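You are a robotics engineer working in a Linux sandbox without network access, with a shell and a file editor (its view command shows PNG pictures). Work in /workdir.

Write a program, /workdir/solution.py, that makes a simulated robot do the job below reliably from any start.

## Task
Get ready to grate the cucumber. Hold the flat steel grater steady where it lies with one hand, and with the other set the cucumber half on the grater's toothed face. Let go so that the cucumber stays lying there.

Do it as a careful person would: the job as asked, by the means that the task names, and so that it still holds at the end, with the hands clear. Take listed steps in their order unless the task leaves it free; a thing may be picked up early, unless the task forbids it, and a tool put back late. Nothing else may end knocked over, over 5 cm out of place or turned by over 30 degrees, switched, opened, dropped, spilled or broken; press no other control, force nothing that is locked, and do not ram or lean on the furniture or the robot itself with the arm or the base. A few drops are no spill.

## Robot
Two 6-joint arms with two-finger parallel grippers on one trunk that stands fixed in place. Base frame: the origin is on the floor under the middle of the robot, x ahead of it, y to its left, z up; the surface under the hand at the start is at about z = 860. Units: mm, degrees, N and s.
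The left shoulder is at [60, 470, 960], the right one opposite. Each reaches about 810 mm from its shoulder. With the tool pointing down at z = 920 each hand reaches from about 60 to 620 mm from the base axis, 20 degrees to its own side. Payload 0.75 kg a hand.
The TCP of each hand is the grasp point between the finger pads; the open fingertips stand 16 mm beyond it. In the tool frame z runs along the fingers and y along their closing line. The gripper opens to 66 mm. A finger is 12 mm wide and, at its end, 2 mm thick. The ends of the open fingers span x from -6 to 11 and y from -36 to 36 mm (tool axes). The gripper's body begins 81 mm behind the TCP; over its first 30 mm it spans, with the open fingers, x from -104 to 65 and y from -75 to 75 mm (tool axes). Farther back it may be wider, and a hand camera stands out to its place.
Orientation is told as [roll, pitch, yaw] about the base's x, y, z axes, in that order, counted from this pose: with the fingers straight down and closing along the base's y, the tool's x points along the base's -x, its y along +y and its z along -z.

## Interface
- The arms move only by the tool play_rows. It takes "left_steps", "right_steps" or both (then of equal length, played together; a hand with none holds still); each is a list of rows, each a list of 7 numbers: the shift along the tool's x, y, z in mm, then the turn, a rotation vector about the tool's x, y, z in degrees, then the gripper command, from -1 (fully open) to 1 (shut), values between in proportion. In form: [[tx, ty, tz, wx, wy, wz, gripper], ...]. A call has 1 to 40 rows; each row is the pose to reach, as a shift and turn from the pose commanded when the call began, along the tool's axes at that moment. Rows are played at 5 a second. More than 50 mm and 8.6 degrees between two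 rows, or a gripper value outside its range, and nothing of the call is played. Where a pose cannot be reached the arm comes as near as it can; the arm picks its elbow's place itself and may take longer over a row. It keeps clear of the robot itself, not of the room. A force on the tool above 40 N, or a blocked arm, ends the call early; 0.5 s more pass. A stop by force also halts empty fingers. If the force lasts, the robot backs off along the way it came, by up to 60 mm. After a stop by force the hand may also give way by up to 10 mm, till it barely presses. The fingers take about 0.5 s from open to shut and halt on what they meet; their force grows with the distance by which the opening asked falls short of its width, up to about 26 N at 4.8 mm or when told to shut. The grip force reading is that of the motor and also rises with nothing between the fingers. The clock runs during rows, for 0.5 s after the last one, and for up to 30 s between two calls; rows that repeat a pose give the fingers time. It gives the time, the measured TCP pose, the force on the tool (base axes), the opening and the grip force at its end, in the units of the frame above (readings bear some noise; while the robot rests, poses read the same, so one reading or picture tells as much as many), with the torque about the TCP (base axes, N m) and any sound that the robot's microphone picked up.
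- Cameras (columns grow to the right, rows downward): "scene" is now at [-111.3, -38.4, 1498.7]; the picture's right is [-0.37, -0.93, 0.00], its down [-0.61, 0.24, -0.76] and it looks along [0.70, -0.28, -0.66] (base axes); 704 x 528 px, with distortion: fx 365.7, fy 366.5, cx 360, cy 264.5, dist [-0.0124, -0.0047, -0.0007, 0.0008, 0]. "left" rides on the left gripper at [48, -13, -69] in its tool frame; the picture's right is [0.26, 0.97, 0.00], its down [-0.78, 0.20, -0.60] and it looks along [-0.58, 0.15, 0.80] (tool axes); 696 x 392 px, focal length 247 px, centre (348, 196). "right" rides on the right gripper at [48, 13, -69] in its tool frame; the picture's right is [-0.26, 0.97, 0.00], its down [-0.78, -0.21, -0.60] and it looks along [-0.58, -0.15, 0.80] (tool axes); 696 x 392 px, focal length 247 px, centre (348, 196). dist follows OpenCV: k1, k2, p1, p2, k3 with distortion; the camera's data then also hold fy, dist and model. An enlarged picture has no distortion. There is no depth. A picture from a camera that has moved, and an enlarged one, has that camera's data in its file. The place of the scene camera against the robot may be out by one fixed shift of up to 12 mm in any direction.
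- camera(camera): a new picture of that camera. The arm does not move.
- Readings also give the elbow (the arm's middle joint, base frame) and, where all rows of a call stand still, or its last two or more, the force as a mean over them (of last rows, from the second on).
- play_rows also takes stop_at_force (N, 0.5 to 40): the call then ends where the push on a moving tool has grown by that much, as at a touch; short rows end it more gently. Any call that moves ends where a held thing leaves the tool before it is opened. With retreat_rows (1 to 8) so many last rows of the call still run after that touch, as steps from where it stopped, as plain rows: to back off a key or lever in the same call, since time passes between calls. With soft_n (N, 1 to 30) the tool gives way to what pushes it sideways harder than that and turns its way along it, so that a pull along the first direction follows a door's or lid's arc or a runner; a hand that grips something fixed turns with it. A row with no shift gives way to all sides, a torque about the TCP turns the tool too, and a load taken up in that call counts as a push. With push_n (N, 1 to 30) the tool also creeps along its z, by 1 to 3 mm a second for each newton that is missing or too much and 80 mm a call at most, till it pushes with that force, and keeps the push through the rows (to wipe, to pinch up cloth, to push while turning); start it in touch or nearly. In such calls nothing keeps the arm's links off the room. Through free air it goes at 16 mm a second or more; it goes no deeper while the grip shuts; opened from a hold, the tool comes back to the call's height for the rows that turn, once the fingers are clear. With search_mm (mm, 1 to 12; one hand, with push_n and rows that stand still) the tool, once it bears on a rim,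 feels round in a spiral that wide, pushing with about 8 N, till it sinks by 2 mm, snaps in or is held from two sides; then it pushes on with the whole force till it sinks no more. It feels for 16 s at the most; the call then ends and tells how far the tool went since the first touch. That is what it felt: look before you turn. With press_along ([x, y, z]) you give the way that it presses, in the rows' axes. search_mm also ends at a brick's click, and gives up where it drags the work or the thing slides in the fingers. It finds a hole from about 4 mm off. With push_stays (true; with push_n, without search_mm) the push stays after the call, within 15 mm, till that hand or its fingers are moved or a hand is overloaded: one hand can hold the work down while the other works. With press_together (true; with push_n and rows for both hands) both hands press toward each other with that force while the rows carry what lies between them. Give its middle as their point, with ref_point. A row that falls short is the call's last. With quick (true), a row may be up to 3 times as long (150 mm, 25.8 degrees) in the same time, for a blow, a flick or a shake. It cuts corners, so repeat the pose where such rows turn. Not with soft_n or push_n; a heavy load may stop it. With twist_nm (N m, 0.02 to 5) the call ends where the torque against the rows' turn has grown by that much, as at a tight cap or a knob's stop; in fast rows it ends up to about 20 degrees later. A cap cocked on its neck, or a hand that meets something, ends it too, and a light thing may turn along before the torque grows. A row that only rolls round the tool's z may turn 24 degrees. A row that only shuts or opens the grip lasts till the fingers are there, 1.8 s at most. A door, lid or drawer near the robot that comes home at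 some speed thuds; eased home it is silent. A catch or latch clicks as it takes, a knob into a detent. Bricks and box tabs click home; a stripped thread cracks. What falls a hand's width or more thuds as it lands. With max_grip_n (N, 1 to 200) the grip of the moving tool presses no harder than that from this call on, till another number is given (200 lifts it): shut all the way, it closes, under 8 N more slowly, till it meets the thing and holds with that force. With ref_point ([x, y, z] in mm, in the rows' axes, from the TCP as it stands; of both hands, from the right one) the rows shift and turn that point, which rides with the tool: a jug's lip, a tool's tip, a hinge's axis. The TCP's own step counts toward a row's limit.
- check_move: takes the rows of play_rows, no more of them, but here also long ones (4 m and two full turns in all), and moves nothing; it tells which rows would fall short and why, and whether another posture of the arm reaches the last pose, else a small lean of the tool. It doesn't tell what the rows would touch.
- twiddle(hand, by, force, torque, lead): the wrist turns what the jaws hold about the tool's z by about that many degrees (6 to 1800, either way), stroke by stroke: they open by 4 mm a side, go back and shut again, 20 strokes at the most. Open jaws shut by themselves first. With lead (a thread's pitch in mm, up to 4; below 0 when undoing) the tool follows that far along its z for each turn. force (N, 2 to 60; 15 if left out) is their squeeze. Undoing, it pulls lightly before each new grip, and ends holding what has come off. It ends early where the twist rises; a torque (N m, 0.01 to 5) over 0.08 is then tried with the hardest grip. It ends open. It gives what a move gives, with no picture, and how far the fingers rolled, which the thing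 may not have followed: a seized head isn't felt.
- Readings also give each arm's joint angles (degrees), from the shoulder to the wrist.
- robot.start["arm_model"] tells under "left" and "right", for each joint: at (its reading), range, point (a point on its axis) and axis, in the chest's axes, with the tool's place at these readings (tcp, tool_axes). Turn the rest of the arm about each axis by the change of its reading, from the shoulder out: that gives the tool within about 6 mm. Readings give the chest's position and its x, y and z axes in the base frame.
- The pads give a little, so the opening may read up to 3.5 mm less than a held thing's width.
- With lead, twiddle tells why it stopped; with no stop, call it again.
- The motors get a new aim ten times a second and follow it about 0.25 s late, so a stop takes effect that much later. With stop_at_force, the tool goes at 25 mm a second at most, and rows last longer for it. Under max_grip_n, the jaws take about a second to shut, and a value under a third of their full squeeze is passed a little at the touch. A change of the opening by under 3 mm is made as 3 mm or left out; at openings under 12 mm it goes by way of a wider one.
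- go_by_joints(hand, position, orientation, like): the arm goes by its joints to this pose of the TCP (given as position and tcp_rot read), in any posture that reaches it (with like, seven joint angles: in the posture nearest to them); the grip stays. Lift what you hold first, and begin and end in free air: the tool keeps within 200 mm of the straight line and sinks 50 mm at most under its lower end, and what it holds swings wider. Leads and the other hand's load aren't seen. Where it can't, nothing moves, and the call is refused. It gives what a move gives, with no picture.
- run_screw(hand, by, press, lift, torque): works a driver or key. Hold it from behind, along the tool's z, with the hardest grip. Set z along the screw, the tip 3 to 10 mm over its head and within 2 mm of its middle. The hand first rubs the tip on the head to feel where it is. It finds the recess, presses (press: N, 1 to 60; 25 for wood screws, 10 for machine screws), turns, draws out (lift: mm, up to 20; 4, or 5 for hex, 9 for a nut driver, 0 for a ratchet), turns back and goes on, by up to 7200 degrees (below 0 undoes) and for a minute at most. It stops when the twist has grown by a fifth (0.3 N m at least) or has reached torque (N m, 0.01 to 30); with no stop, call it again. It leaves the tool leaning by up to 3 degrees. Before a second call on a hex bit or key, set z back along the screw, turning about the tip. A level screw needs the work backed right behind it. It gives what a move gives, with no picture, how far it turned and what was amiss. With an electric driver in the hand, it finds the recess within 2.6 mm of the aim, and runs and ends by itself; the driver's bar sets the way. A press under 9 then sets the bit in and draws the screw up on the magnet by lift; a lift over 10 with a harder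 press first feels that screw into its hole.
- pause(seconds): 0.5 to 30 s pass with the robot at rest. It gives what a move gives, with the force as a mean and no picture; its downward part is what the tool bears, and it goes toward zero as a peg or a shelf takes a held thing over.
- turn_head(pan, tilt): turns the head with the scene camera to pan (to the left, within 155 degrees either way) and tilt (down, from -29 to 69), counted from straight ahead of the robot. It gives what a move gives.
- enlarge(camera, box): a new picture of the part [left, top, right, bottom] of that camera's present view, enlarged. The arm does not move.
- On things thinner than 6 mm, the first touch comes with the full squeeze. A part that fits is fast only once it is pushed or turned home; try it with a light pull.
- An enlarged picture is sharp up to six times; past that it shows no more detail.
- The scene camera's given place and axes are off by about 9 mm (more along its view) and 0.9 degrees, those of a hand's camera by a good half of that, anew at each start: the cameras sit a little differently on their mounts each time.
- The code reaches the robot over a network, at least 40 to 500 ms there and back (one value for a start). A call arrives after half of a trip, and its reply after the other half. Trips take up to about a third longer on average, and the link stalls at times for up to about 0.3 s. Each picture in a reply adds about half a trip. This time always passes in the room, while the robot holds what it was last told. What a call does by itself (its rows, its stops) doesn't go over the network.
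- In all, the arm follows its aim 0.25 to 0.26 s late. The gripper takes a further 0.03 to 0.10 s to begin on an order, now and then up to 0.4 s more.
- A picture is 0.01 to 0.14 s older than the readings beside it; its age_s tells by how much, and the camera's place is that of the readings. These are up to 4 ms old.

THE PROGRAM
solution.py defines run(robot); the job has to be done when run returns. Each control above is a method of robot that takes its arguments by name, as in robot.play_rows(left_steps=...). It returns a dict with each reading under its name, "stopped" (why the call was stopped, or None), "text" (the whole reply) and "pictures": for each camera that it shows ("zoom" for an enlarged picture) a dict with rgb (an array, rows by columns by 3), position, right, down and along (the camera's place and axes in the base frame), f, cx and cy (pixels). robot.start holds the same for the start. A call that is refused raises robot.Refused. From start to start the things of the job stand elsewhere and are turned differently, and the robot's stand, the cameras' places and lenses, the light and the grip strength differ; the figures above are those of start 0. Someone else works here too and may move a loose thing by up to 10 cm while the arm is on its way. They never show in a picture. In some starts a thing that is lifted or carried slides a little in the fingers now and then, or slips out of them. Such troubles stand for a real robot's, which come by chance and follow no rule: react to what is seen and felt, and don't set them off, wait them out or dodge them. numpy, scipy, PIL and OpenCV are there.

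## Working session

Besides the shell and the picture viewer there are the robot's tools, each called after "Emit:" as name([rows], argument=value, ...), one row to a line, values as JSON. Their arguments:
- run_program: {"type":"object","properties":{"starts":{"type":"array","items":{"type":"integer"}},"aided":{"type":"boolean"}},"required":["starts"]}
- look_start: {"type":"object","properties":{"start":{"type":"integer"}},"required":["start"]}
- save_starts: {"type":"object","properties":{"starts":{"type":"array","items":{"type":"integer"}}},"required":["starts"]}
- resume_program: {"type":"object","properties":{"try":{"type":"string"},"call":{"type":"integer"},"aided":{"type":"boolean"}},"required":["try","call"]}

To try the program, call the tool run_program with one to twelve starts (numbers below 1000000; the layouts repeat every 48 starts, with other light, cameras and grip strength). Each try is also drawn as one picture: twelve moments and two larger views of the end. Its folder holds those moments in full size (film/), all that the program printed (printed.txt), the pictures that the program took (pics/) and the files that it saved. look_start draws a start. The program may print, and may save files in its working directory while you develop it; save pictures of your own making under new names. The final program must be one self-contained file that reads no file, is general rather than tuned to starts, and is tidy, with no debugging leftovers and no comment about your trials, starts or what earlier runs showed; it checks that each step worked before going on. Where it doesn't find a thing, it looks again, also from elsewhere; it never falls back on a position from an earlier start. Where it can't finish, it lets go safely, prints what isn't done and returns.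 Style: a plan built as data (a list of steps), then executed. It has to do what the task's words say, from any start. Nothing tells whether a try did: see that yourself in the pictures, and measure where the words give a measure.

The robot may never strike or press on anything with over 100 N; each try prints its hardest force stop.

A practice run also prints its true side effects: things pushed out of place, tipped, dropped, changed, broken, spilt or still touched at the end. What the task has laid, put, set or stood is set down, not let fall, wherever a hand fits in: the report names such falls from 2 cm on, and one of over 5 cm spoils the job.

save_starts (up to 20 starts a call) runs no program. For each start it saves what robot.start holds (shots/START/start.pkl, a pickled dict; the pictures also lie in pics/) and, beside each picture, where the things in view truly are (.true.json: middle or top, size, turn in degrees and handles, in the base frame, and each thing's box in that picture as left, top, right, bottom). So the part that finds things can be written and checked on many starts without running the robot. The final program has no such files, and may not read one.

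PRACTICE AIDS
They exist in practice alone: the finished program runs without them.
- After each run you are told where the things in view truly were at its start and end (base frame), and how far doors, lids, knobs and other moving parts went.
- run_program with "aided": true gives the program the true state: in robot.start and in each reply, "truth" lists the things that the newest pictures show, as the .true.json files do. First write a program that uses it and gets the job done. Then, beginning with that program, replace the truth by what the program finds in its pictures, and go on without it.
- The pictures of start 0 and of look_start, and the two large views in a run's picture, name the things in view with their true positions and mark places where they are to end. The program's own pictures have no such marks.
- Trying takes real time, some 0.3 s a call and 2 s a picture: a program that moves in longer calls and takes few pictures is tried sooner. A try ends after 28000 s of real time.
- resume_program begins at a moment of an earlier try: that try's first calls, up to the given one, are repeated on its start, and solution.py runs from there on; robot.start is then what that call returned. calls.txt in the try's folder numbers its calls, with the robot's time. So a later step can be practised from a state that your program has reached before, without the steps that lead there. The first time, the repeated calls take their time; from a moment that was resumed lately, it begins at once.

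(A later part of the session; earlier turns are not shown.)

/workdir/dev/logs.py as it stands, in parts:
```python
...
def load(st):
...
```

```bash
mkdir -p /workdir/dev/parts; cd /workdir/dev/parts; cat > a_geometry.py <<'E'
"""Hold the grater by its handle with the left hand and lay the cucumber half on its face with the right."""
from collections import namedtuple
from itertools import product

import cv2
import numpy as np
from scipy.optimize import least_squares
from scipy.spatial.transform import Rotation


class Failed(Exception):
    """A step did not work out."""


def need(condition, complaint):
    if not condition:
        raise Failed(complaint)


# ---------------------------------------------------------------- geometry (mm and degrees, frames as 4 x 4)

UP = np.array([0.0, 0.0, 1.0])
FINGERS_DOWN = np.diag([-1.0, 1.0, -1.0])


def turn(vector):
    return cv2.Rodrigues(np.radians(np.asarray(vector, float)))[0]


def turn_of(matrix):
    return Rotation.from_matrix(matrix).as_rotvec(degrees=True)


def pose(position, axes=np.eye(3)):
    frame = np.eye(4)
    frame[:3, :3], frame[:3, 3] = axes, position
    return frame


def shifted(frame, shift):
    return pose(frame[:3, 3] + shift, frame[:3, :3])


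def apply(frame, points):
    return np.asarray(points, float) @ frame[:3, :3].T + frame[:3, 3]


def within(frame, points):
    return (np.asarray(points, float) - frame[:3, 3]) @ frame[:3, :3]


def apart(first, second):
    """Distance and angle between two frames."""
    return (np.linalg.norm(second[:3, 3] - first[:3, 3]),
            np.linalg.norm(turn_of(first[:3, :3].T @ second[:3, :3])))


def between(first, second, mm, degrees):
    """Frames on the straight way from the first to the second, in steps no longer than given."""
    distance, angle = apart(first, second)
    count = int(max(distance / mm, angle / degrees)) + 1
    shift, spin = second[:3, 3] - first[:3, 3], turn_of(second[:3, :3] @ first[:3, :3].T)
    return [pose(first[:3, 3] + share * shift, turn(share * spin) @ first[:3, :3])
            for share in np.arange(1, count + 1) / count]


def lying(position, yaw, dip=0.0):
    return pose(position, turn([0, 0, yaw]) @ turn([0, dip, 0]))


def yaw_of(frame):
    return np.degrees(np.arctan2(frame[1, 0], frame[0, 0]))


def tool_axes(heading=0.0, pitch=0.0):
    """Fingers down, then leaned toward the heading by the pitch."""
    return turn([0, 0, heading]) @ turn([0, -pitch, 0]) @ FINGERS_DOWN


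def drawn_back(tool, rise, along=0.0, back=0.0):
    """A tool pose raised, drawn back along its fingers and moved back against its heading."""
    return shifted(tool, rise * UP - along * tool[:3, 2] - back * np.cross(tool[:3, 1], UP))


def directions(degrees):
    return np.stack([np.cos(np.radians(degrees)), np.sin(np.radians(degrees))], -1)


def ring(radius, step):
    angles = np.arange(0, 360, step)
    return np.c_[radius * directions(angles), np.zeros(len(angles))]


def grid(*axes):
    return np.stack(np.meshgrid(*axes), -1).reshape(-1, len(axes)).astype(float)


# ---------------------------------------------------------------- shapes of the things

TABLE = 860.0
PLATE_RADIUS, PLATE_RIM, PLATE_FLOOR = 111.5, 22.0, 5.0

# The grater's x runs from the handle to the far end, which rests on the plate's floor.
GRATER_HEIGHT, GRATER_DIP = TABLE + 18, 4.6
WIRE = np.array([(-109.5 - 13.6 * c, 13.6 * s) for c, s in directions(np.arange(0, 91, 15))]
                + [(-50, 13.6), (-40, 8.2), (-19, 4.2)])
RAIL = np.array([(-12, 10), (-2, 25), (4, 29.5), (9, 30.3), (118, 30.3)])
FAR_END = np.array([(119, 24), (121.3, 12), (122, 0)])
HANDLE_WIDTH = 30.0
FACE_MIDDLE, FACE_REACH = np.array([60.0, 0.0, 0.0]), np.array([42.0, 20.0])

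# The cucumber's x runs from its tip to the cut end.
CUCUMBER_RADIUS, CUCUMBER_DIP, CUCUMBER_BALANCE = 19.0, -3.0, 4.0
PROFILE = [(35.6, 19.7), (20, 19.9), (5, 19.2), (-8, 17.8), (-16, 16.4), (-23, 14.5), (-28, 12), (-32, 8.4),
           (-34.5, 4.1), (-35.7, 0)]
CUCUMBER = np.array([(x, *(radius * way)) for x, radius in PROFILE for way in directions(np.arange(0, 360, 15))])


E
cat > b_vision.py <<'E'
# ---------------------------------------------------------------- pictures

FINGERTIP = np.array([[10.2, 0.0, 14.5], [0.5, 0.0, 14.5]])
FULL_OPENING = 66.0


class View:
    """A picture without distortion and the place of its camera.

    A hand's camera may lean by some degrees about the TCP (the pivot); the fits allow for that.
    """

    def __init__(self, picture):
        self.rgb = np.ascontiguousarray(picture["rgb"])
        self.focal = np.array([picture["f"], picture.get("fy", picture["f"])], float)
        self.centre = np.array([picture["cx"], picture["cy"]], float) - 0.5
        if picture.get("dist") is not None:
            lens = np.eye(3)
            lens[[0, 1], [0, 1]], lens[:2, 2] = self.focal, self.centre
            self.rgb = cv2.undistort(self.rgb, lens, np.array(picture["dist"], float))
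        axes = np.array([picture["right"], picture["down"], picture["along"]], float).T
        self.frame = pose(picture["position"], Rotation.from_matrix(axes).as_matrix())
        self.size = np.array(self.rgb.shape[1::-1])
        self.pivot, self.wobble = None, 0.1

    def project(self, points):
        local = within(self.frame, points)
        return self.centre + self.focal * local[..., :2] / np.maximum(local[..., 2:], 5.0)

    def onto(self, pixel, height):
        """The point at this height that a pixel looks at."""
        ray = self.frame[:3, :3] @ np.r_[(pixel - self.centre) / self.focal, 1]
        return self.frame[:3, 3] + ray * (height - self.frame[2, 3]) / min(ray[2], -1e-3)

    def pixel_size(self, points):
        return np.linalg.norm(points - self.frame[:3, 3], axis=-1) / self.focal[0]

    def levelled(self, points, leans):
        """Where points truly lie, if the camera leans by these rotation vectors."""
        if self.pivot is None:
            return points
        return self.pivot + Rotation.from_rotvec(-np.asarray(leans), degrees=True).apply(points - self.pivot)

    def grey(self):
        grey = self.rgb.astype(np.float32).mean(2)
        return grey / np.percentile(grey, 85)

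    def green(self):
        """Mask of what is green once the colour cast is taken out."""
        image = cv2.GaussianBlur(self.rgb.astype(np.float32), (0, 0), 0.8)
        grey = image.mean(2)
        pale = (image.max(2) < 250) & (grey > 0.45 * np.percentile(grey, 90))
        white = np.median(image[pale] / grey[pale, None], 0) if pale.sum() > 500 else np.ones(3)
        red, green, blue = np.moveaxis(image / white, 2, 0)
        return ((green - blue) / (green + 20) > 0.13) & (green > red + 1)


class Detail:
    """A picture's slopes, where it is not covered by the robot or the cucumber, and where it is busy."""

    def __init__(self, view):
        smooth = cv2.GaussianBlur(view.grey(), (0, 0), 0.8)
        self.slopes = [cv2.Sobel(smooth, cv2.CV_32F, *order, scale=0.125) for order in ((1, 0), (0, 1))]
        busy = np.clip((np.hypot(*self.slopes) - 0.012) / 0.03, 0, 1)
        body = ((smooth < 0.36) & (cv2.blur(busy, (3, 3)) < 0.25)) | view.green()
        cover = cv2.morphologyEx(body.astype(np.uint8), cv2.MORPH_OPEN, np.ones((7, 7)))
        self.open = 1 - cv2.dilate(cover, np.ones((13, 13))).astype(np.float32)
        self.busy = busy * self.open

    def slope(self, pixels, ways):
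        return sum(lookup(slope, pixels) * ways[..., k] for k, slope in enumerate(self.slopes))


def lookup(image, pixels):
    return cv2.remap(image, np.ascontiguousarray(pixels, np.float32), None, cv2.INTER_LINEAR)


def normals(tangents):
    return tangents[:, ::-1] * [1, -1] / np.maximum(np.linalg.norm(tangents, axis=1, keepdims=True), 1e-6)


def seen_as(state, dip):
    """The frame of a lying thing as a leaning camera sees it. A state is x, y, z, two leans and the yaw."""
    return pose(state[:3], turn([*state[3:5], 0]) @ turn([0, 0, state[5]]) @ turn([0, dip, 0]))


def mount_shift(view):
    """How far a hand's camera (placed in tool axes) sits off its given place, judged by the open fingertips."""
    grey = cv2.GaussianBlur(view.rgb.max(2), (0, 0), 0.7)
    tips = []
    for side in (-1, 1):
        corners = FINGERTIP + [0, side * FULL_OPENING / 2, 0]
        middle = view.project(corners).mean(0).astype(int)
        (left, top), (right, bottom) = np.maximum(middle - 75, 0), middle + 75
        patch = grey[top:bottom, left:right]
        dark, bright = np.percentile(patch, [4, 80])
        if bright - dark < 50:
            return None
        mask = (patch < (dark + bright) / 2).astype(np.uint8)
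        _, labels, stats, _ = cv2.connectedComponentsWithStats(cv2.morphologyEx(mask, cv2.MORPH_OPEN, np.ones((2, 2))))
        pixels = np.argwhere(labels == 1 + np.argmax(stats[1:, cv2.CC_STAT_AREA]))[:, ::-1] + [left, top]
        ways = directions(np.arange(-70, 6, 7.5)) * [-side, 1]
        tips.append((corners, ways, (pixels @ ways.T).max(0)))

    def misfit(shift):
        return np.concatenate([(view.project(corners - shift) @ ways.T).max(0) - reach
                               for corners, ways, reach in tips])

    fit = least_squares(misfit, np.zeros(3))
    return fit.x if np.abs(fit.fun).max() < 2.5 and np.linalg.norm(fit.x) < 35 else None


# ---------------------------------------------------------------- finding the grater and its plate

def along_line(line, spacing):
    """Points on a line of the grater and on its mirror image, and the line's direction at each."""
    points, ways = [], []
    for first, second in zip(line, line[1:]):
        length = np.linalg.norm(second - first)
        count = max(1, round(length / spacing))
        for k, side in product(range(count), (1, -1)):
            points.append(np.r_[(first + (k + 0.5) / count * (second - first)) * [1, side], 0])
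            ways.append(np.r_[(second - first) / length * [side, 1], 0])
    return np.array(points), np.array(ways)


def grater_edges():
    """Points, directions, signed half widths and plain margins of the wire's and the sheet's edges."""
    parts = []
    for line, radius, margin in ((WIRE, 1.4, 0), (WIRE, -1.4, 0), (RAIL, 2.5, 6), (FAR_END, 2.2, 6)):
        points, ways = along_line(line, 4.0)
        parts.append((points, ways, np.full(len(points), radius), np.full(len(points), margin)))
    return [np.concatenate(column) for column in zip(*parts)]


def grater_probes():
    """Points where the grater looks busy (weight above 0) and points just beside it (below 0)."""
    wire, wire_ways = along_line(WIRE[:-2], 6.0)
    rail, rail_ways = along_line(np.vstack([RAIL, FAR_END]), 8.0)
    across, outward = np.cross(UP, wire_ways), np.cross(UP, rail_ways)
    sheet = grid(np.arange(14, 115, 14), np.arange(-20, 21, 10), [0])
    groups = [(wire, 1.0), (wire + 7 * across, -0.5), (wire - 7 * across, -0.5),
              (rail - outward, 1.0), (rail + 9 * outward, -1.3), (sheet, 0.6)]
    return np.vstack([g[0] for g in groups]), np.concatenate([np.full(len(g[0]), g[1]) for g in groups])


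def dark_patches(view):
    """Places on the table that look like the grater's sheet, dark amid bright, the likeliest first."""
    grey = np.where(view.green(), np.float32(1), view.grey())
    spots = grid(np.arange(280, 750, 6), np.arange(-350, 450, 6), [GRATER_HEIGHT])
    inner = lookup(grey, view.project(spots[:, None] + np.vstack([ring(10, 60), ring(22, 30)])))
    outer = lookup(grey, view.project(spots[:, None] + ring(80, 15)))
    scores = np.percentile(outer, 30, axis=1) - np.percentile(inner, 70, axis=1)
    found = []
    while len(found) < 4 and scores.max() > 0.1:
        found.append(spots[np.argmax(scores)])
        scores[np.linalg.norm(spots - found[-1], axis=1) < 90] = 0
    return found


def search_grater(view, detail, guesses):
    """The state that covers the picture's detail best, improved from the guesses by random steps that shrink."""
    probes, weights = grater_probes()
    random = np.random.default_rng(1)
    states = np.c_[guesses[:, :3], np.zeros((len(guesses), 2)), guesses[:, 3]]
    middle = guesses[:, :3].mean(0)
    sight = (middle - view.frame[:3, 3]) / np.linalg.norm(middle - view.frame[:3, 3])
    stride = np.array([0.8, 0.8, 0.8 * view.wobble, 0.5 * view.wobble, 0.3 * view.wobble, 0.4])
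    for size in (8, 6, 5, 4, 3, 2.5, 2, 1.5, 1.2, 1):
        field = cv2.GaussianBlur(detail.busy - 0.15 * detail.open, (0, 0), max(0.45 * size / view.pixel_size(middle), 1))
        leans = np.c_[states[:, 3:5], np.zeros(len(states))]
        spins = Rotation.from_rotvec(leans, degrees=True) * Rotation.from_euler("z", states[:, 5:], degrees=True)
        axes = spins.as_matrix() @ turn([0, GRATER_DIP, 0])
        pixels = view.project(probes @ axes.transpose(0, 2, 1) + states[:, None, :3])
        height = view.levelled(states[:, :3], leans)[:, 2] - GRATER_HEIGHT
        scores = lookup(field, pixels) @ weights - 0.3 * ((height / 7) ** 2 + ((leans / 4) ** 2).sum(1))
        best = states[np.argsort(-scores)[:50]]
        steps = random.normal(size=(len(best), 30, 6)) * stride
        steps[..., :3] += random.normal(size=(len(best), 30, 1)) * view.wobble * sight
        steps[:, 0] = 0
        states = (best[:, None] + 0.8 * size * steps).reshape(-1, 6)
    return best[0]


def fit_grater(view, detail, state):
    """Draw the grater's outline onto the picture's edges. Gives the state, and the count and share that match."""
    points, ways, radii, margins = grater_edges()
    across, rows = np.linspace(-1, 1, 21), np.arange(len(points))
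    for span in (5.0, 3.0, 2.0, 1.5):
        frame = seen_as(state, GRATER_DIP)
        middle, pixel = view.project(apply(frame, points)), view.pixel_size(apply(frame, points))
        normal = normals(view.project(apply(frame, points + ways)) - middle) * np.sign(radii)[:, None]
        offsets = (np.abs(radii) / pixel)[:, None] + across * np.maximum(span / pixel, 2.0)[:, None]
        beyond = np.linspace(3, np.maximum(5, margins / pixel), 4)[..., None]
        here, *outside = [np.abs(detail.slope(middle[:, None] + (offsets + more)[..., None] * normal[:, None],
                                              normal[:, None])) for more in (0, *beyond)]
        edge = (np.minimum(here, 0.08) + 0.2 * here - np.minimum(np.max(outside, 0), 0.08)) * (1 - 0.3 * across ** 2)
        best = np.argmax(edge, 1)
        found = middle + offsets[rows, best][:, None] * normal
        visible = lookup(detail.open, found[None])[0] > 0.99
        good = visible & (edge[rows, best] > 0.018)
        if good.sum() < 12:
            return state, 0, 0.0

        def misfit(trial):
            spots = apply(seen_as(trial, GRATER_DIP), points[good])
            off = ((view.project(spots) - found[good]) * normal[good]).sum(1) + np.abs(radii[good]) / view.pixel_size(spots)
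            height = view.levelled(trial[:3], [*trial[3:5], 0])[2] - GRATER_HEIGHT
            return np.r_[off / np.maximum(1.0, 0.6 / pixel[good]), np.tile(np.r_[height / 7, trial[3:5] / 4] / view.wobble, 8)]

        fit = least_squares(misfit, state, loss="soft_l1", max_nfev=15)
        state = fit.x
    matched = (np.abs(fit.fun[:good.sum()]) < 1.3).sum()
    return state, matched, matched / visible.sum()


def locate_grater(view, guesses):
    """The grater's state in a picture, from rows of x, y, z and yaw to begin with. None if it isn't there."""
    detail = Detail(view)
    state, matched, share = fit_grater(view, detail, search_grater(view, detail, guesses))
    return state if matched >= 45 and share > 0.55 else None


def scattered(frame, spread):
    """Guesses around a frame."""
    noise = np.random.default_rng(2).normal(size=(4000, 4))
    return np.r_[frame[:3, 3], yaw_of(frame)] + noise * [spread, spread, 6, 2 + spread / 8]


def locate_plate(view, near):
    """The middle of the plate, by the edge of its rim."""
    detail, span, rim = Detail(view), np.arange(-100, 101, 2), ring(PLATE_RADIUS, 4)
    middles = grid(near[0] + span, near[1] + span, [TABLE + PLATE_RIM - 2])
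    pixels = view.project(middles[:, None] + rim)
    normal = normals(np.gradient(view.project(near + rim), axis=0))
    across, along = detail.slope(pixels, normal), detail.slope(pixels, normals(normal))
    scores = np.clip((np.maximum(across, -0.3 * across) - 2 * np.abs(along)) / 0.01, 0, 1).mean(1)
    return middles[np.argmax(scores)]


# ---------------------------------------------------------------- finding the cucumber

def green_patches(view):
    """The outlines of a picture's green patches, the largest first."""
    mask = cv2.morphologyEx(view.green().astype(np.uint8), cv2.MORPH_OPEN, np.ones((2, 2)), anchor=(0, 0))
    mask = cv2.morphologyEx(mask, cv2.MORPH_CLOSE, np.ones((3, 3)))
    outlines, _ = cv2.findContours(mask, cv2.RETR_EXTERNAL, cv2.CHAIN_APPROX_NONE)
    outlines = [outline for outline in outlines if cv2.contourArea(outline) > 25]
    return [outline[:, 0].astype(float) for outline in sorted(outlines, key=lambda o: -cv2.contourArea(cv2.convexHull(o)))]


def fit_cucumber(view, outline, guess):
    """Fit the cucumber's silhouette to an outline. Gives the misfit in mm and the cucumber's frame."""
    ways = directions(np.arange(0, 360, 7.5))
    extent = outline @ ways.T
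    ends = outline[np.argmax(extent, 0)]
    inside = np.all((ends > 1) & (ends < view.size - 2), 1)
    pixel = view.pixel_size(guess[:3, 3])
    unit = max(pixel, 0.6)

    def misfit(state):
        off = (view.project(apply(seen_as(state, CUCUMBER_DIP), CUCUMBER)) @ ways.T).max(0) - extent.max(0) - 0.3
        # Gloss and the picture's border can only take away from the green patch.
        off = np.where(off < 0, off, 0.7 * off * inside) * pixel / unit
        return np.r_[off, np.tile(np.r_[(state[2] - guess[2, 3]) / 7, state[3:5] / 2] / view.wobble, 4)]

    fit = least_squares(misfit, np.r_[guess[:3, 3], 0, 0, yaw_of(guess)], loss="soft_l1", max_nfev=25)
    error = np.sqrt(2 * fit.cost / max(inside.sum(), 1)) * unit
    return error if inside.mean() > 0.4 else np.inf, lying(fit.x[:3], fit.x[5])


def locate_cucumber(view, height):
    """The cucumber's frame, wherever a picture shows it lying at about this height, or None."""
    fits = []
    for outline in green_patches(view)[:4]:
        middle = view.onto((outline.min(0) + outline.max(0)) / 2, height)
        if 20 < np.ptp(outline, axis=0).max() * view.pixel_size(middle) < 140:
            fits += [fit_cucumber(view, outline, lying(middle, yaw)) for yaw in range(0, 360, 45)]
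    error, frame = min(fits, key=lambda fit: fit[0], default=(np.inf, None))
    return frame if error < 2.0 else None


def follow_cucumber(view, expected):
    """The cucumber's frame, if a picture shows it about where it is expected, or None."""
    fits = [fit_cucumber(view, outline, expected) for outline in green_patches(view)[:2]]
    fits = [(error, frame) for error, frame in fits if error < 2.0 and apart(frame, expected)[0] < 80]
    return min(fits, key=lambda fit: fit[0])[1] if fits else None


E
cat > c_arm.py <<'E'
# ---------------------------------------------------------------- the arms

# Balls (x, y, z, radius in tool axes) that enclose the fingers, the gripper's body, the camera and the wrist.
HAND_BALLS = np.array([(4, -28, -10, 20), (4, 28, -10, 20), (0, -42, -55, 24), (0, 42, -55, 24),
                       (0, -48, -96, 30), (0, 0, -96, 35), (0, 48, -96, 30), (55, 0, -80, 28),
                       (-45, 0, -100, 25), (-83, 0, -100, 28), (0, 0, -145, 38), (0, 0, -200, 42)], float)
WRIST_LENGTH, WRIST_REACH, LEAST_ELBOW = 200.0, 590.0, 37.0


class Arm:
    """One arm with its gripper and camera. Commands lead the soft joints by what their friction holds back."""

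    def __init__(self, robot, side):
        self.robot, self.side = robot, side
        model, chest = robot.start["arm_model"][side], np.array(robot.start["chest position"], float)
        self.used = [k for k, axis in enumerate(model["axis"]) if np.linalg.norm(axis) > 0.5]
        self.zero, self.limits, points, axes = (np.array(model[key], float)[self.used]
                                                for key in ("at", "range", "point", "axis"))
        self.points, self.axes = points + chest, axes / np.linalg.norm(axes, axis=1, keepdims=True)
        self.home = pose(model["tcp"] + chest, Rotation.from_matrix(np.array(model["tool_axes"]).T).as_matrix())
        self.shoulder = self.points[1]
        self.leads = {1: np.array([0.15, 0.55, 0.35, 0.3, 0.35, 0.3]), -1: -np.array([0.15, 1.3, 0.6, 0.3, 0.35, 0.3])}
        self.grip = -1.0
        self.read(robot.start)
        self.command = self.pose
        self.backdrop = View(robot.start["pictures"][side])
        self.backdrop.frame = np.linalg.inv(self.pose) @ self.backdrop.frame
        self.camera_shift = None

    def read(self, reply):
        angles = Rotation.from_euler("xyz", reply[self.side + "_tcp_rot"], degrees=True)
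        self.pose = pose(reply[self.side + "_position"], angles.as_matrix() @ FINGERS_DOWN)
        self.joints = self.solve(self.pose, np.array(reply[self.side + "_joint angles"], float)[self.used])[0]
        self.gap = reply[self.side + "_finger_gap"]

    def forward(self, joints):
        """The tool's pose, and each joint's axis and a point on it."""
        frame, lines = np.eye(4), []
        for axis, point, angle in zip(self.axes, self.points, joints - self.zero):
            lines.append((frame[:3, :3] @ axis, apply(frame, point)))
            spin = turn(axis * angle)
            frame = frame @ pose(point - spin @ point, spin)
        return frame @ self.home, np.array(lines)

    def solve(self, target, joints):
        """The joint angles for a pose, next to the given ones, and whether they reach it."""
        for _ in range(40):
            frame, lines = self.forward(joints)
            spin = cv2.Rodrigues(target[:3, :3] @ frame[:3, :3].T)[0].ravel()
            miss = np.r_[target[:3, 3] - frame[:3, 3], WRIST_LENGTH * spin]
            if np.linalg.norm(miss) < 0.03:
                break
            slopes = np.c_[np.cross(lines[:, 0], frame[:3, 3] - lines[:, 1]), WRIST_LENGTH * lines[:, 0]]
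            step = np.degrees(np.linalg.solve(slopes @ slopes.T + 4 * np.eye(6), slopes @ miss))
            joints = np.clip(joints + step * min(1, 20 / np.abs(step).max()), *self.limits.T)
        return joints, np.linalg.norm(miss) < 0.5

    def route(self, joints, targets, step):
        """The joint angles on straight ways through the targets, or None where the arm can't follow."""
        track, last = [joints], self.forward(joints)[0]
        for target in targets:
            for frame in between(last, target, step, step / 4):
                joints, reached = self.solve(frame, joints)
                if not reached:
                    return None
                track.append(joints)
            last = target
        return np.array(track)

    def stretch(self, tool):
        """How far the wrist lies from the shoulder at this pose of the tool."""
        return np.linalg.norm(tool[:3, 3] - WRIST_LENGTH * tool[:3, 2] - self.shoulder)

    def balls(self, joints):
        """Middles and radii of balls that enclose the hand and the forearm."""
        tool, lines = self.forward(joints)
        forearm = np.linspace(lines[2, 1], apply(tool, HAND_BALLS[-1, :3]), 6)
        return np.vstack([apply(tool, HAND_BALLS[:, :3]), forearm]), np.r_[HAND_BALLS[:, 3], [38] * len(forearm)]

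    def play(self, commands, rest=2):
        """Play these commands as they are. Tells whether the arm went through all of them."""
        path = [self.command]
        for command in commands:
            path += between(path[-1], command, 45, 8)
        path = path[1:] + [path[-1]] * rest
        for first in range(0, len(path), 40):
            steps = [np.linalg.inv(self.command) @ frame for frame in path[first:first + 40]]
            rows = [np.r_[step[:3, 3], turn_of(step[:3, :3]), self.grip].tolist() for step in steps]
            reply = self.robot.play_rows(**{self.side + "_steps": rows})
            self.read(reply)
            if reply["stopped"] or "out of reach" in reply["text"]:
                self.command = self.pose
                return False
            self.command = self.command @ steps[-1]
        return True

    def follow(self, track):
        """Go through these joint angles, and learn how far the joints trail their commands."""
        lead = self.solve(self.command, self.joints)[0] - self.joints
        turned_at, way, commands = track[0], np.zeros(6), []
        for joints in track[1:]:
            moved = np.abs(joints - turned_at) > 0.12
            way, turned_at = np.where(moved, np.sign(joints - turned_at), way), np.where(moved, joints, turned_at)
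            wanted = np.where(way > 0, self.leads[1], np.where(way < 0, self.leads[-1], lead))
            lead = np.where((len(track) < 4) & (way * lead > way * wanted), lead, wanted)
            commands.append(self.forward(joints + lead)[0])
        if not self.play(commands):
            return False
        trail = self.solve(self.command, self.joints)[0] - self.joints
        for k in np.nonzero(way * (self.joints - track[0]) > 0.3)[0]:
            self.leads[way[k]][k] += 0.6 * (trail[k] - self.leads[way[k]][k])
        return True

    def move(self, target, step=25.0):
        """Go straight to a pose, by so many mm a row. Friction alone can stop a call, so a stop is tried again."""
        for _ in range(3):
            track = self.route(self.joints, [target], step)
            need(track is not None, f"the {self.side} arm can't reach its aim")
            if self.follow(track):
                return
        raise Failed(f"the {self.side} arm is held up")

    def settle(self, target, step=8.0, tolerance=2.0):
        for _ in range(3):
            if apart(self.pose, target)[0] > tolerance:
                self.move(target, step)

    def open_to(self, gap, rest=4):
        self.grip = float(np.clip(1 - 2 * gap / FULL_OPENING, -1, 1))
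        self.play([], rest)

    def look(self):
        view = View(self.robot.camera(camera=self.side)["pictures"][self.side])
        self.pose = view.frame @ np.linalg.inv(self.backdrop.frame)
        self.joints = self.solve(self.pose, self.joints)[0]
        view.frame = shifted(view.frame, self.pose[:3, :3] @ self.camera_shift)
        view.pivot, view.wobble = self.pose[:3, 3], 1.0
        return view

    def add_backdrop(self):
        """Keep each pixel's brightest value: that leaves the dark fingers on a bright ground."""
        picture = self.robot.camera(camera=self.side)["pictures"][self.side]
        self.backdrop.rgb = np.maximum(self.backdrop.rgb, View(picture).rgb)


E
cat > d_planning.py <<'E'
# ---------------------------------------------------------------- choosing how to take and lay the cucumber

PARKED = {"left": pose([300, 380, 1080], tool_axes()), "right": pose([290, -480, 1080], tool_axes())}
GRIP_ABOVE_AXIS, CARRY_HEIGHT = 8.5, 44.0
LOW_CORNERS = np.vstack([grid([44, 66], [-2, 26], [-67, -89]), grid([-20, 20], [-75, 75], [-81]),
                         grid([-35, 35], [-40, 0, 40], [-81])])

Grasp = namedtuple("Grasp", "cost tool opening")
Transfer = namedtuple("Transfer", "cost hold grasp place")


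def holds():
    """Ways to hold the cucumber across its width, as a cost and the tool's pose in the cucumber's frame."""
    choices = []
    for heading, pitch, x in product((0, 180), (15, 22, 29, 35, 41, 46, 51), (4, -4, 11, 18)):
        cost = abs(pitch - 25) / 8 + max(pitch - 42, 0) / 4 + abs(x - CUCUMBER_BALANCE) / 7 + (x < 0)
        choices.append((cost, pose([x, 0, GRIP_ABOVE_AXIS], tool_axes(heading, pitch))))
    return sorted(choices, key=lambda choice: choice[0])


def first_look(grasp):
    return drawn_back(grasp, 30, 55, 25)


def lifted(tool):
    return drawn_back(tool, CARRY_HEIGHT, 0, 6)


def over(place):
    return drawn_back(place, CARRY_HEIGHT - 14, 0, 6)


def survey_pose(place):
    return drawn_back(place, 25, 65, 45)


class Planner:
    """Knows the room that the plate, the grater and the left arm take up, and what the right arm can reach."""

    def __init__(self, arm, other, plate, grater):
        self.arm, self.plate, self.grater = arm, plate, grater
        self.other = other.balls(other.joints)
        self.parked = arm.solve(PARKED[arm.side], arm.joints)[0]

    def ground(self, points, margin=0.0):
        """The height of what lies under these points, each thing widened by the margin."""
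        radii = [PLATE_RADIUS - 22 - margin, PLATE_RADIUS - 7 - margin, PLATE_RADIUS + margin, PLATE_RADIUS + margin + 1]
        height = TABLE + np.interp(np.linalg.norm(points[:, :2] - self.plate[:2], axis=1), radii,
                                   [PLATE_FLOOR, PLATE_RIM, PLATE_RIM, 0])
        x, y, _ = within(self.grater, points).T
        on_grater = (np.abs(x) < 125 + margin) & (np.abs(y) < np.where(x > -12, 33, 15) + margin)
        return np.where(on_grater, np.maximum(height, GRATER_HEIGHT - x * np.tan(np.radians(GRATER_DIP))), height)

    def room(self, tool, opening):
        """The height that is to spare under the fingers and under the rest of the hand, whichever is less."""
        fingers = [(x, side * (opening / 2 + out), z) for side in (-1, 1) for x, out, z in
                   ((0, 0, 16), (11, 0, 16), (11, 3, 16), (0, 3, 16), (13, 9, 0), (-3, 9, 0), (15, 15, -16))]
        fingers, body = apply(tool, fingers), apply(tool, LOW_CORNERS)
        return min((fingers[:, 2] - self.ground(fingers, 4)).min(),
                   (body[:, 2] - np.maximum(self.ground(body, 10), TABLE + 10)).min() - 10)

    def track(self, joints, targets):
        """The joint angles through the targets, if the arm gets there at ease and clear of the other arm."""
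        if max(map(self.arm.stretch, targets)) > WRIST_REACH:
            return None
        track = self.arm.route(joints, targets, 60)
        if track is None or track[:, 2].min() < LEAST_ELBOW or np.abs(np.diff(track, axis=0)).max() > 40:
            return None
        if (track < self.arm.limits[:, 0] + 5).any() or (track > self.arm.limits[:, 1] - 5).any():
            return None
        return track if min(map(self.clearance, track)) > 12 else None

    def clearance(self, joints):
        (middles, radii), (other_middles, other_radii) = self.arm.balls(joints), self.other
        return (np.linalg.norm(middles[:, None] - other_middles, axis=2) - radii[:, None] - other_radii).min()

    def strain(self, tool):
        return max(self.arm.stretch(tool) - (WRIST_REACH - 20), 0) / 10

    def grasp(self, cucumber, hold):
        """The best grasp for this hold and the joint angles there, or None."""
        choices = []
        for roll, opening in product((0, -10, 10), (58, 50)):
            tool = cucumber @ pose([0, 0, 0], turn([roll, 0, 0])) @ hold
            room = self.room(tool, opening)
            if room > 1.5:
                choices.append(Grasp(abs(roll) / 4 + (58 - opening) / 4 + max(6 - room, 0) / 3 + self.strain(tool), tool, opening))
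        for grasp in sorted(choices, key=lambda choice: choice.cost):
            track = self.track(self.parked, [first_look(grasp.tool), grasp.tool, lifted(grasp.tool)])
            if track is not None:
                return grasp, track[-1]
        return None

    def on_face(self):
        """Ways for the cucumber to lie on the grater's face, as a cost and its frame."""
        choices = []
        for x, y, yaw, tip in product((0, -10, -20), (0, -5), range(-175, 180, 10), (0, -6, 6)):
            frame = self.grater @ lying(FACE_MIDDLE + [x, y, CUCUMBER_RADIUS], yaw, tip) @ pose([-CUCUMBER_BALANCE, 0, 0])
            across = abs((yaw + 90) % 180 - 90)
            choices.append((abs(x) / 8 + abs(y) / 3 + abs(tip) / 3 + across / 25, frame))
        return choices

    def on_table(self, spots):
        """Ways for the cucumber to lie at these spots, along the arm."""
        choices = []
        for (k, spot), skew in product(enumerate(spots), (0, -20, 20, 180, 160, 200)):
            x, y = (self.grater[:3, 3] - self.arm.shoulder)[:2]
            choices.append((k + abs((skew + 90) % 180 - 90) / 20, lying(spot, np.degrees(np.arctan2(y, x)) + skew)))
        return choices

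    def place(self, joints, hold, seats):
        """The cheapest of the seats that the arm reaches with this hold, as a cost and the tool's pose, or None."""
        tools = [(cost, seat @ hold) for cost, seat in seats]
        tools = [(cost + self.strain(tool), tool) for cost, tool in tools if self.arm.stretch(tool) < WRIST_REACH]
        tools = [(cost, tool) for cost, tool in sorted(tools, key=lambda choice: choice[0]) if self.room(tool, 50) > 1.5]
        for cost, tool in tools[:25]:
            if self.track(joints, [over(tool), tool, survey_pose(tool)]) is not None:
                return cost, tool
        return None

    def transfer(self, cucumber, seats):
        """The best way to take the cucumber from where it lies to one of the seats, or None."""
        best = None
        for cost, hold in holds():
            if best and cost >= best.cost:
                break
            grasp, joints = self.grasp(cucumber, hold) or (None, None)
            place = grasp and self.place(joints, hold, seats)
            if place and (not best or cost + grasp.cost + place[0] < best.cost):
                best = Transfer(cost + grasp.cost + place[0], hold, grasp, place[1])
        return best


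E
cd ..; cat > t8.py <<'E'
import pickle,json,glob,time,sys
exec(''.join(open(f).read() for f in sorted(glob.glob('parts/[a-d]_*.py'))))
np.set_printoptions(precision=0,suppress=True,linewidth=220)
class R: pass
def truth(st):
    o={}
    for f in glob.glob(f'../shots/{st}/pics/*.true.json'):
        d=json.load(open(f)); d=d if isinstance(d,list) else d['things']
        for x in d: o[x['name']]=x
    return o
def describe(T): 
    return f'h{np.degrees(np.arctan2(-T[0,1],T[1,1])):.0f} p{np.degrees(np.arccos(-T[2,2])):.0f} r{np.degrees(np.arcsin(T[2,1])):.0f}'
if __name__=='__main__':
  for st in list(map(int,sys.argv[1:])) or range(36):
    r=R(); r.start=pickle.load(open(f'../shots/{st}/start.pkl','rb')); t=truth(st)
    if 'cucumber half' not in t or not ('grater' in t or 'plate' in t): print(st,'no truth'); continue
    g=np.array(t['grater']['centre']) if 'grater' in t else np.array(t['plate']['centre'])+[-34,13,7]
    L,A=Arm(r,'left'),Arm(r,'right'); G=lying(g,0,GRATER_DIP)
    L.joints=L.route(L.joints,[PARKED['left'],pose(g+[-101,0,12],tool_axes(0,35))],30)[-1]
    P=Planner(A,L,g+[34,-13,0],G); c=lying(t['cucumber half']['centre'],t['cucumber half']['yaw'])
    t0=time.time(); T=P.transfer(c,P.on_face())
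    if T is None: print(st,g[:2],c[:2,3],round(yaw_of(c)),'NONE',f'{time.time()-t0:.1f}s'); continue
    q=A.route(P.parked,[T.place],30)[-1]
    print(st,g[:2],c[:2,3],round(yaw_of(c)),f'cost {T.cost:.1f} x{T.hold[0,3]:.0f}',describe(T.grasp.tool),T.grasp.opening,'->',describe(T.place),within(G,(T.place@np.linalg.inv(T.hold))[:3,3]),q[2:5],f'clr {P.clearance(q):.0f} {time.time()-t0:.1f}s')
E
python t8.py
```

```text
0 [466.  13.] [ 497. -167.] -75 cost 4.2 x4 h105 p41 r0 58 -> h55 p39 r4 [62.  3. 19.] [56. 16. 41.] clr 37 1.5s
1 [466.  13.] [ 580. -188.] 106 cost 7.8 x4 h106 p42 r-10 58 -> h55 p39 r4 [58. -3. 19.] [55. 16. 41.] clr 37 1.3s
2 [466.  13.] [ 512. -326.] -102 cost 4.2 x4 h78 p41 r0 58 -> h55 p39 r4 [62.  3. 19.] [56. 16. 41.] clr 37 2.1s
3 [516. -36.] [ 563. -227.] 90 cost 4.2 x4 h90 p41 r0 58 -> h55 p39 r4 [58. -3. 19.] [52. 21. 45.] clr 37 1.6s
4 [416.  13.] [ 339. -281.] -82 cost 2.3 x4 h-82 p29 r0 58 -> h45 p26 r3 [57. -3. 19.] [54.  2. 55.] clr 39 1.9s
5 [466. -36.] [ 446. -293.] 140 cost 2.3 x4 h140 p29 r0 58 -> h45 p26 r3 [57. -3. 19.] [54.  5. 55.] clr 39 2.2s
6 [516.  64.] [ 495. -247.] 135 cost 11.4 x18 h-45 p46 r0 58 -> h55 p49 r4 [62.  3. 19.] [40. 21. 36.] clr 39 1.1s
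7 [516.  14.] [ 460. -166.] 97 cost 7.2 x4 h97 p46 r0 58 -> h55 p43 r4 [58. -3. 19.] [42. 20. 43.] clr 38 1.6s
8 [516.  14.] [ 609. -177.] -83 cost 10.8 x4 h97 p42 r-10 58 -> h55 p44 r4 [62.  3. 19.] [45. 21. 41.] clr 38 1.8s
9 [466.  63.] [ 455. -284.] 28 cost 6.9 x4 h28 p41 r0 58 -> h55 p44 r4 [58. -3. 19.] [47. 14. 38.] clr 38 1.5s
10 [416.  64.] [ 395. -257.] -114 cost 4.2 x4 h66 p41 r0 58 -> h55 p39 r4 [62.  3. 19.] [54.  9. 40.] clr 37 2.5s
11 [416.  13.] [ 414. -334.] -57 cost 2.3 x4 h-57 p29 r0 58 -> h45 p26 r3 [57. -3. 19.] [54.  2. 55.] clr 39 1.9s
12 [466.  13.] [ 388. -250.] 38 cost 4.4 x4 h38 p35 r0 58 -> h55 p33 r4 [58. -3. 19.] [45. 12. 53.] clr 38 3.3s
13 [516.  63.] [ 617. -153.] -175 cost 11.3 x18 h5 p46 r0 58 -> h55 p49 r4 [62.  3. 19.] [41. 21. 35.] clr 39 1.0s
14 [416.  63.] [ 535. -130.] -107 cost 4.2 x4 h73 p41 r0 58 -> h55 p39 r4 [62.  3. 19.] [55.  9. 40.] clr 37 1.3s
15 [466. -37.] [ 558. -248.] -172 cost 2.3 x4 h8 p29 r0 58 -> h45 p26 r3 [63.  3. 19.] [54.  5. 55.] clr 39 1.1s
16 [516.  14.] [ 568. -315.] 64 cost 7.2 x4 h64 p46 r0 58 -> h55 p43 r4 [58. -3. 19.] [42. 20. 43.] clr 38 2.7s
17 [516.  14.] [ 614. -202.] 97 cost 10.8 x4 h97 p42 r-10 58 -> h55 p44 r4 [58. -3. 19.] [44. 21. 41.] clr 38 2.5s
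18 [466.  14.] [ 449. -199.] 131 cost 4.2 x4 h131 p41 r0 58 -> h55 p39 r4 [58. -3. 19.] [55. 16. 42.] clr 37 4.5s
19 [466.  64.] [ 527. -146.] -22 cost 7.0 x4 h-22 p46 r0 58 -> h55 p43 r4 [58. -3. 19.] [44. 13. 40.] clr 38 1.6s
20 [416. -36.] [ 491. -212.] -179 cost 1.4 x4 h1 p22 r0 58 -> h25 p18 r2 [64.  2. 19.] [57. -6. 64.] clr 52 0.7s
21 [466.  64.] [ 354. -154.] -13 cost 7.0 x4 h167 p46 r0 58 -> h55 p43 r4 [62.  3. 19.] [44. 13. 40.] clr 38 3.3s
22 [416. -37.] [ 337. -280.] -126 cost 1.4 x4 h54 p22 r0 58 -> h25 p18 r2 [64.  2. 19.] [57. -6. 63.] clr 52 1.4s
23 [516.  13.] [ 468. -256.] -41 cost 7.2 x4 h-41 p46 r0 58 -> h55 p43 r4 [58. -3. 19.] [42. 20. 43.] clr 38 4.7s
24 [466.  64.] [ 445. -285.] -168 cost 7.0 x4 h12 p41 r0 58 -> h55 p44 r4 [62.  3. 19.] [46. 14. 38.] clr 38 2.8s
25 [516.  63.] [ 495. -191.] 32 cost 11.4 x-4 h32 p46 r0 58 -> h45 p49 r3 [57. -3. 19.] [39.  3. 34.] clr 29 1.0s
26 [516.  64.] [ 556. -210.] 112 cost 15.3 x-4 h112 p47 r-10 58 -> h45 p49 r3 [57. -3. 19.] [38.  3. 35.] clr 29 1.3s
27 [466.  13.] [ 388. -234.] -106 cost 4.2 x4 h74 p41 r0 58 -> h55 p39 r4 [62.  3. 19.] [55. 16. 41.] clr 37 7.7s
28 [416. 164.] [ 401. -182.] 127 cost 13.9 x18 h-53 p46 r0 58 -> h55 p49 r4 [42.  3. 19.] [40.  0. 33.] clr 26 1.0s
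29 [466. -37.] [ 521. -307.] 152 cost 2.3 x4 h-28 p29 r0 58 -> h45 p26 r3 [63.  3. 19.] [54.  5. 55.] clr 39 1.3s
30 [466.  64.] [ 539. -121.] 9 cost 7.0 x4 h9 p46 r0 58 -> h55 p43 r4 [58. -3. 19.] [44. 13. 40.] clr 38 1.1s
31 [416. 163.] [436. -50.] -137 cost 13.8 x18 h43 p46 r0 58 -> h55 p49 r4 [42.  3. 19.] [41.  0. 32.] clr 26 0.7s
32 [416. -37.] [ 362. -306.] -86 cost 1.4 x4 h-86 p22 r0 58 -> h25 p18 r2 [56. -2. 19.] [57. -6. 63.] clr 52 1.1s
33 [466.  64.] [ 487. -189.] 47 cost 7.0 x4 h47 p46 r0 58 -> h55 p43 r4 [58. -3. 19.] [44. 13. 40.] clr 38 0.8s
34 [466.  14.] [ 423. -194.] 101 cost 4.2 x4 h101 p41 r0 58 -> h55 p39 r4 [58. -3. 19.] [55. 16. 42.] clr 37 2.7s
35 [416. -37.] [ 440. -265.] -40 cost 1.4 x4 h-40 p22 r0 58 -> h25 p18 r2 [56. -2. 19.] [57. -6. 63.] clr 52 0.9s
```

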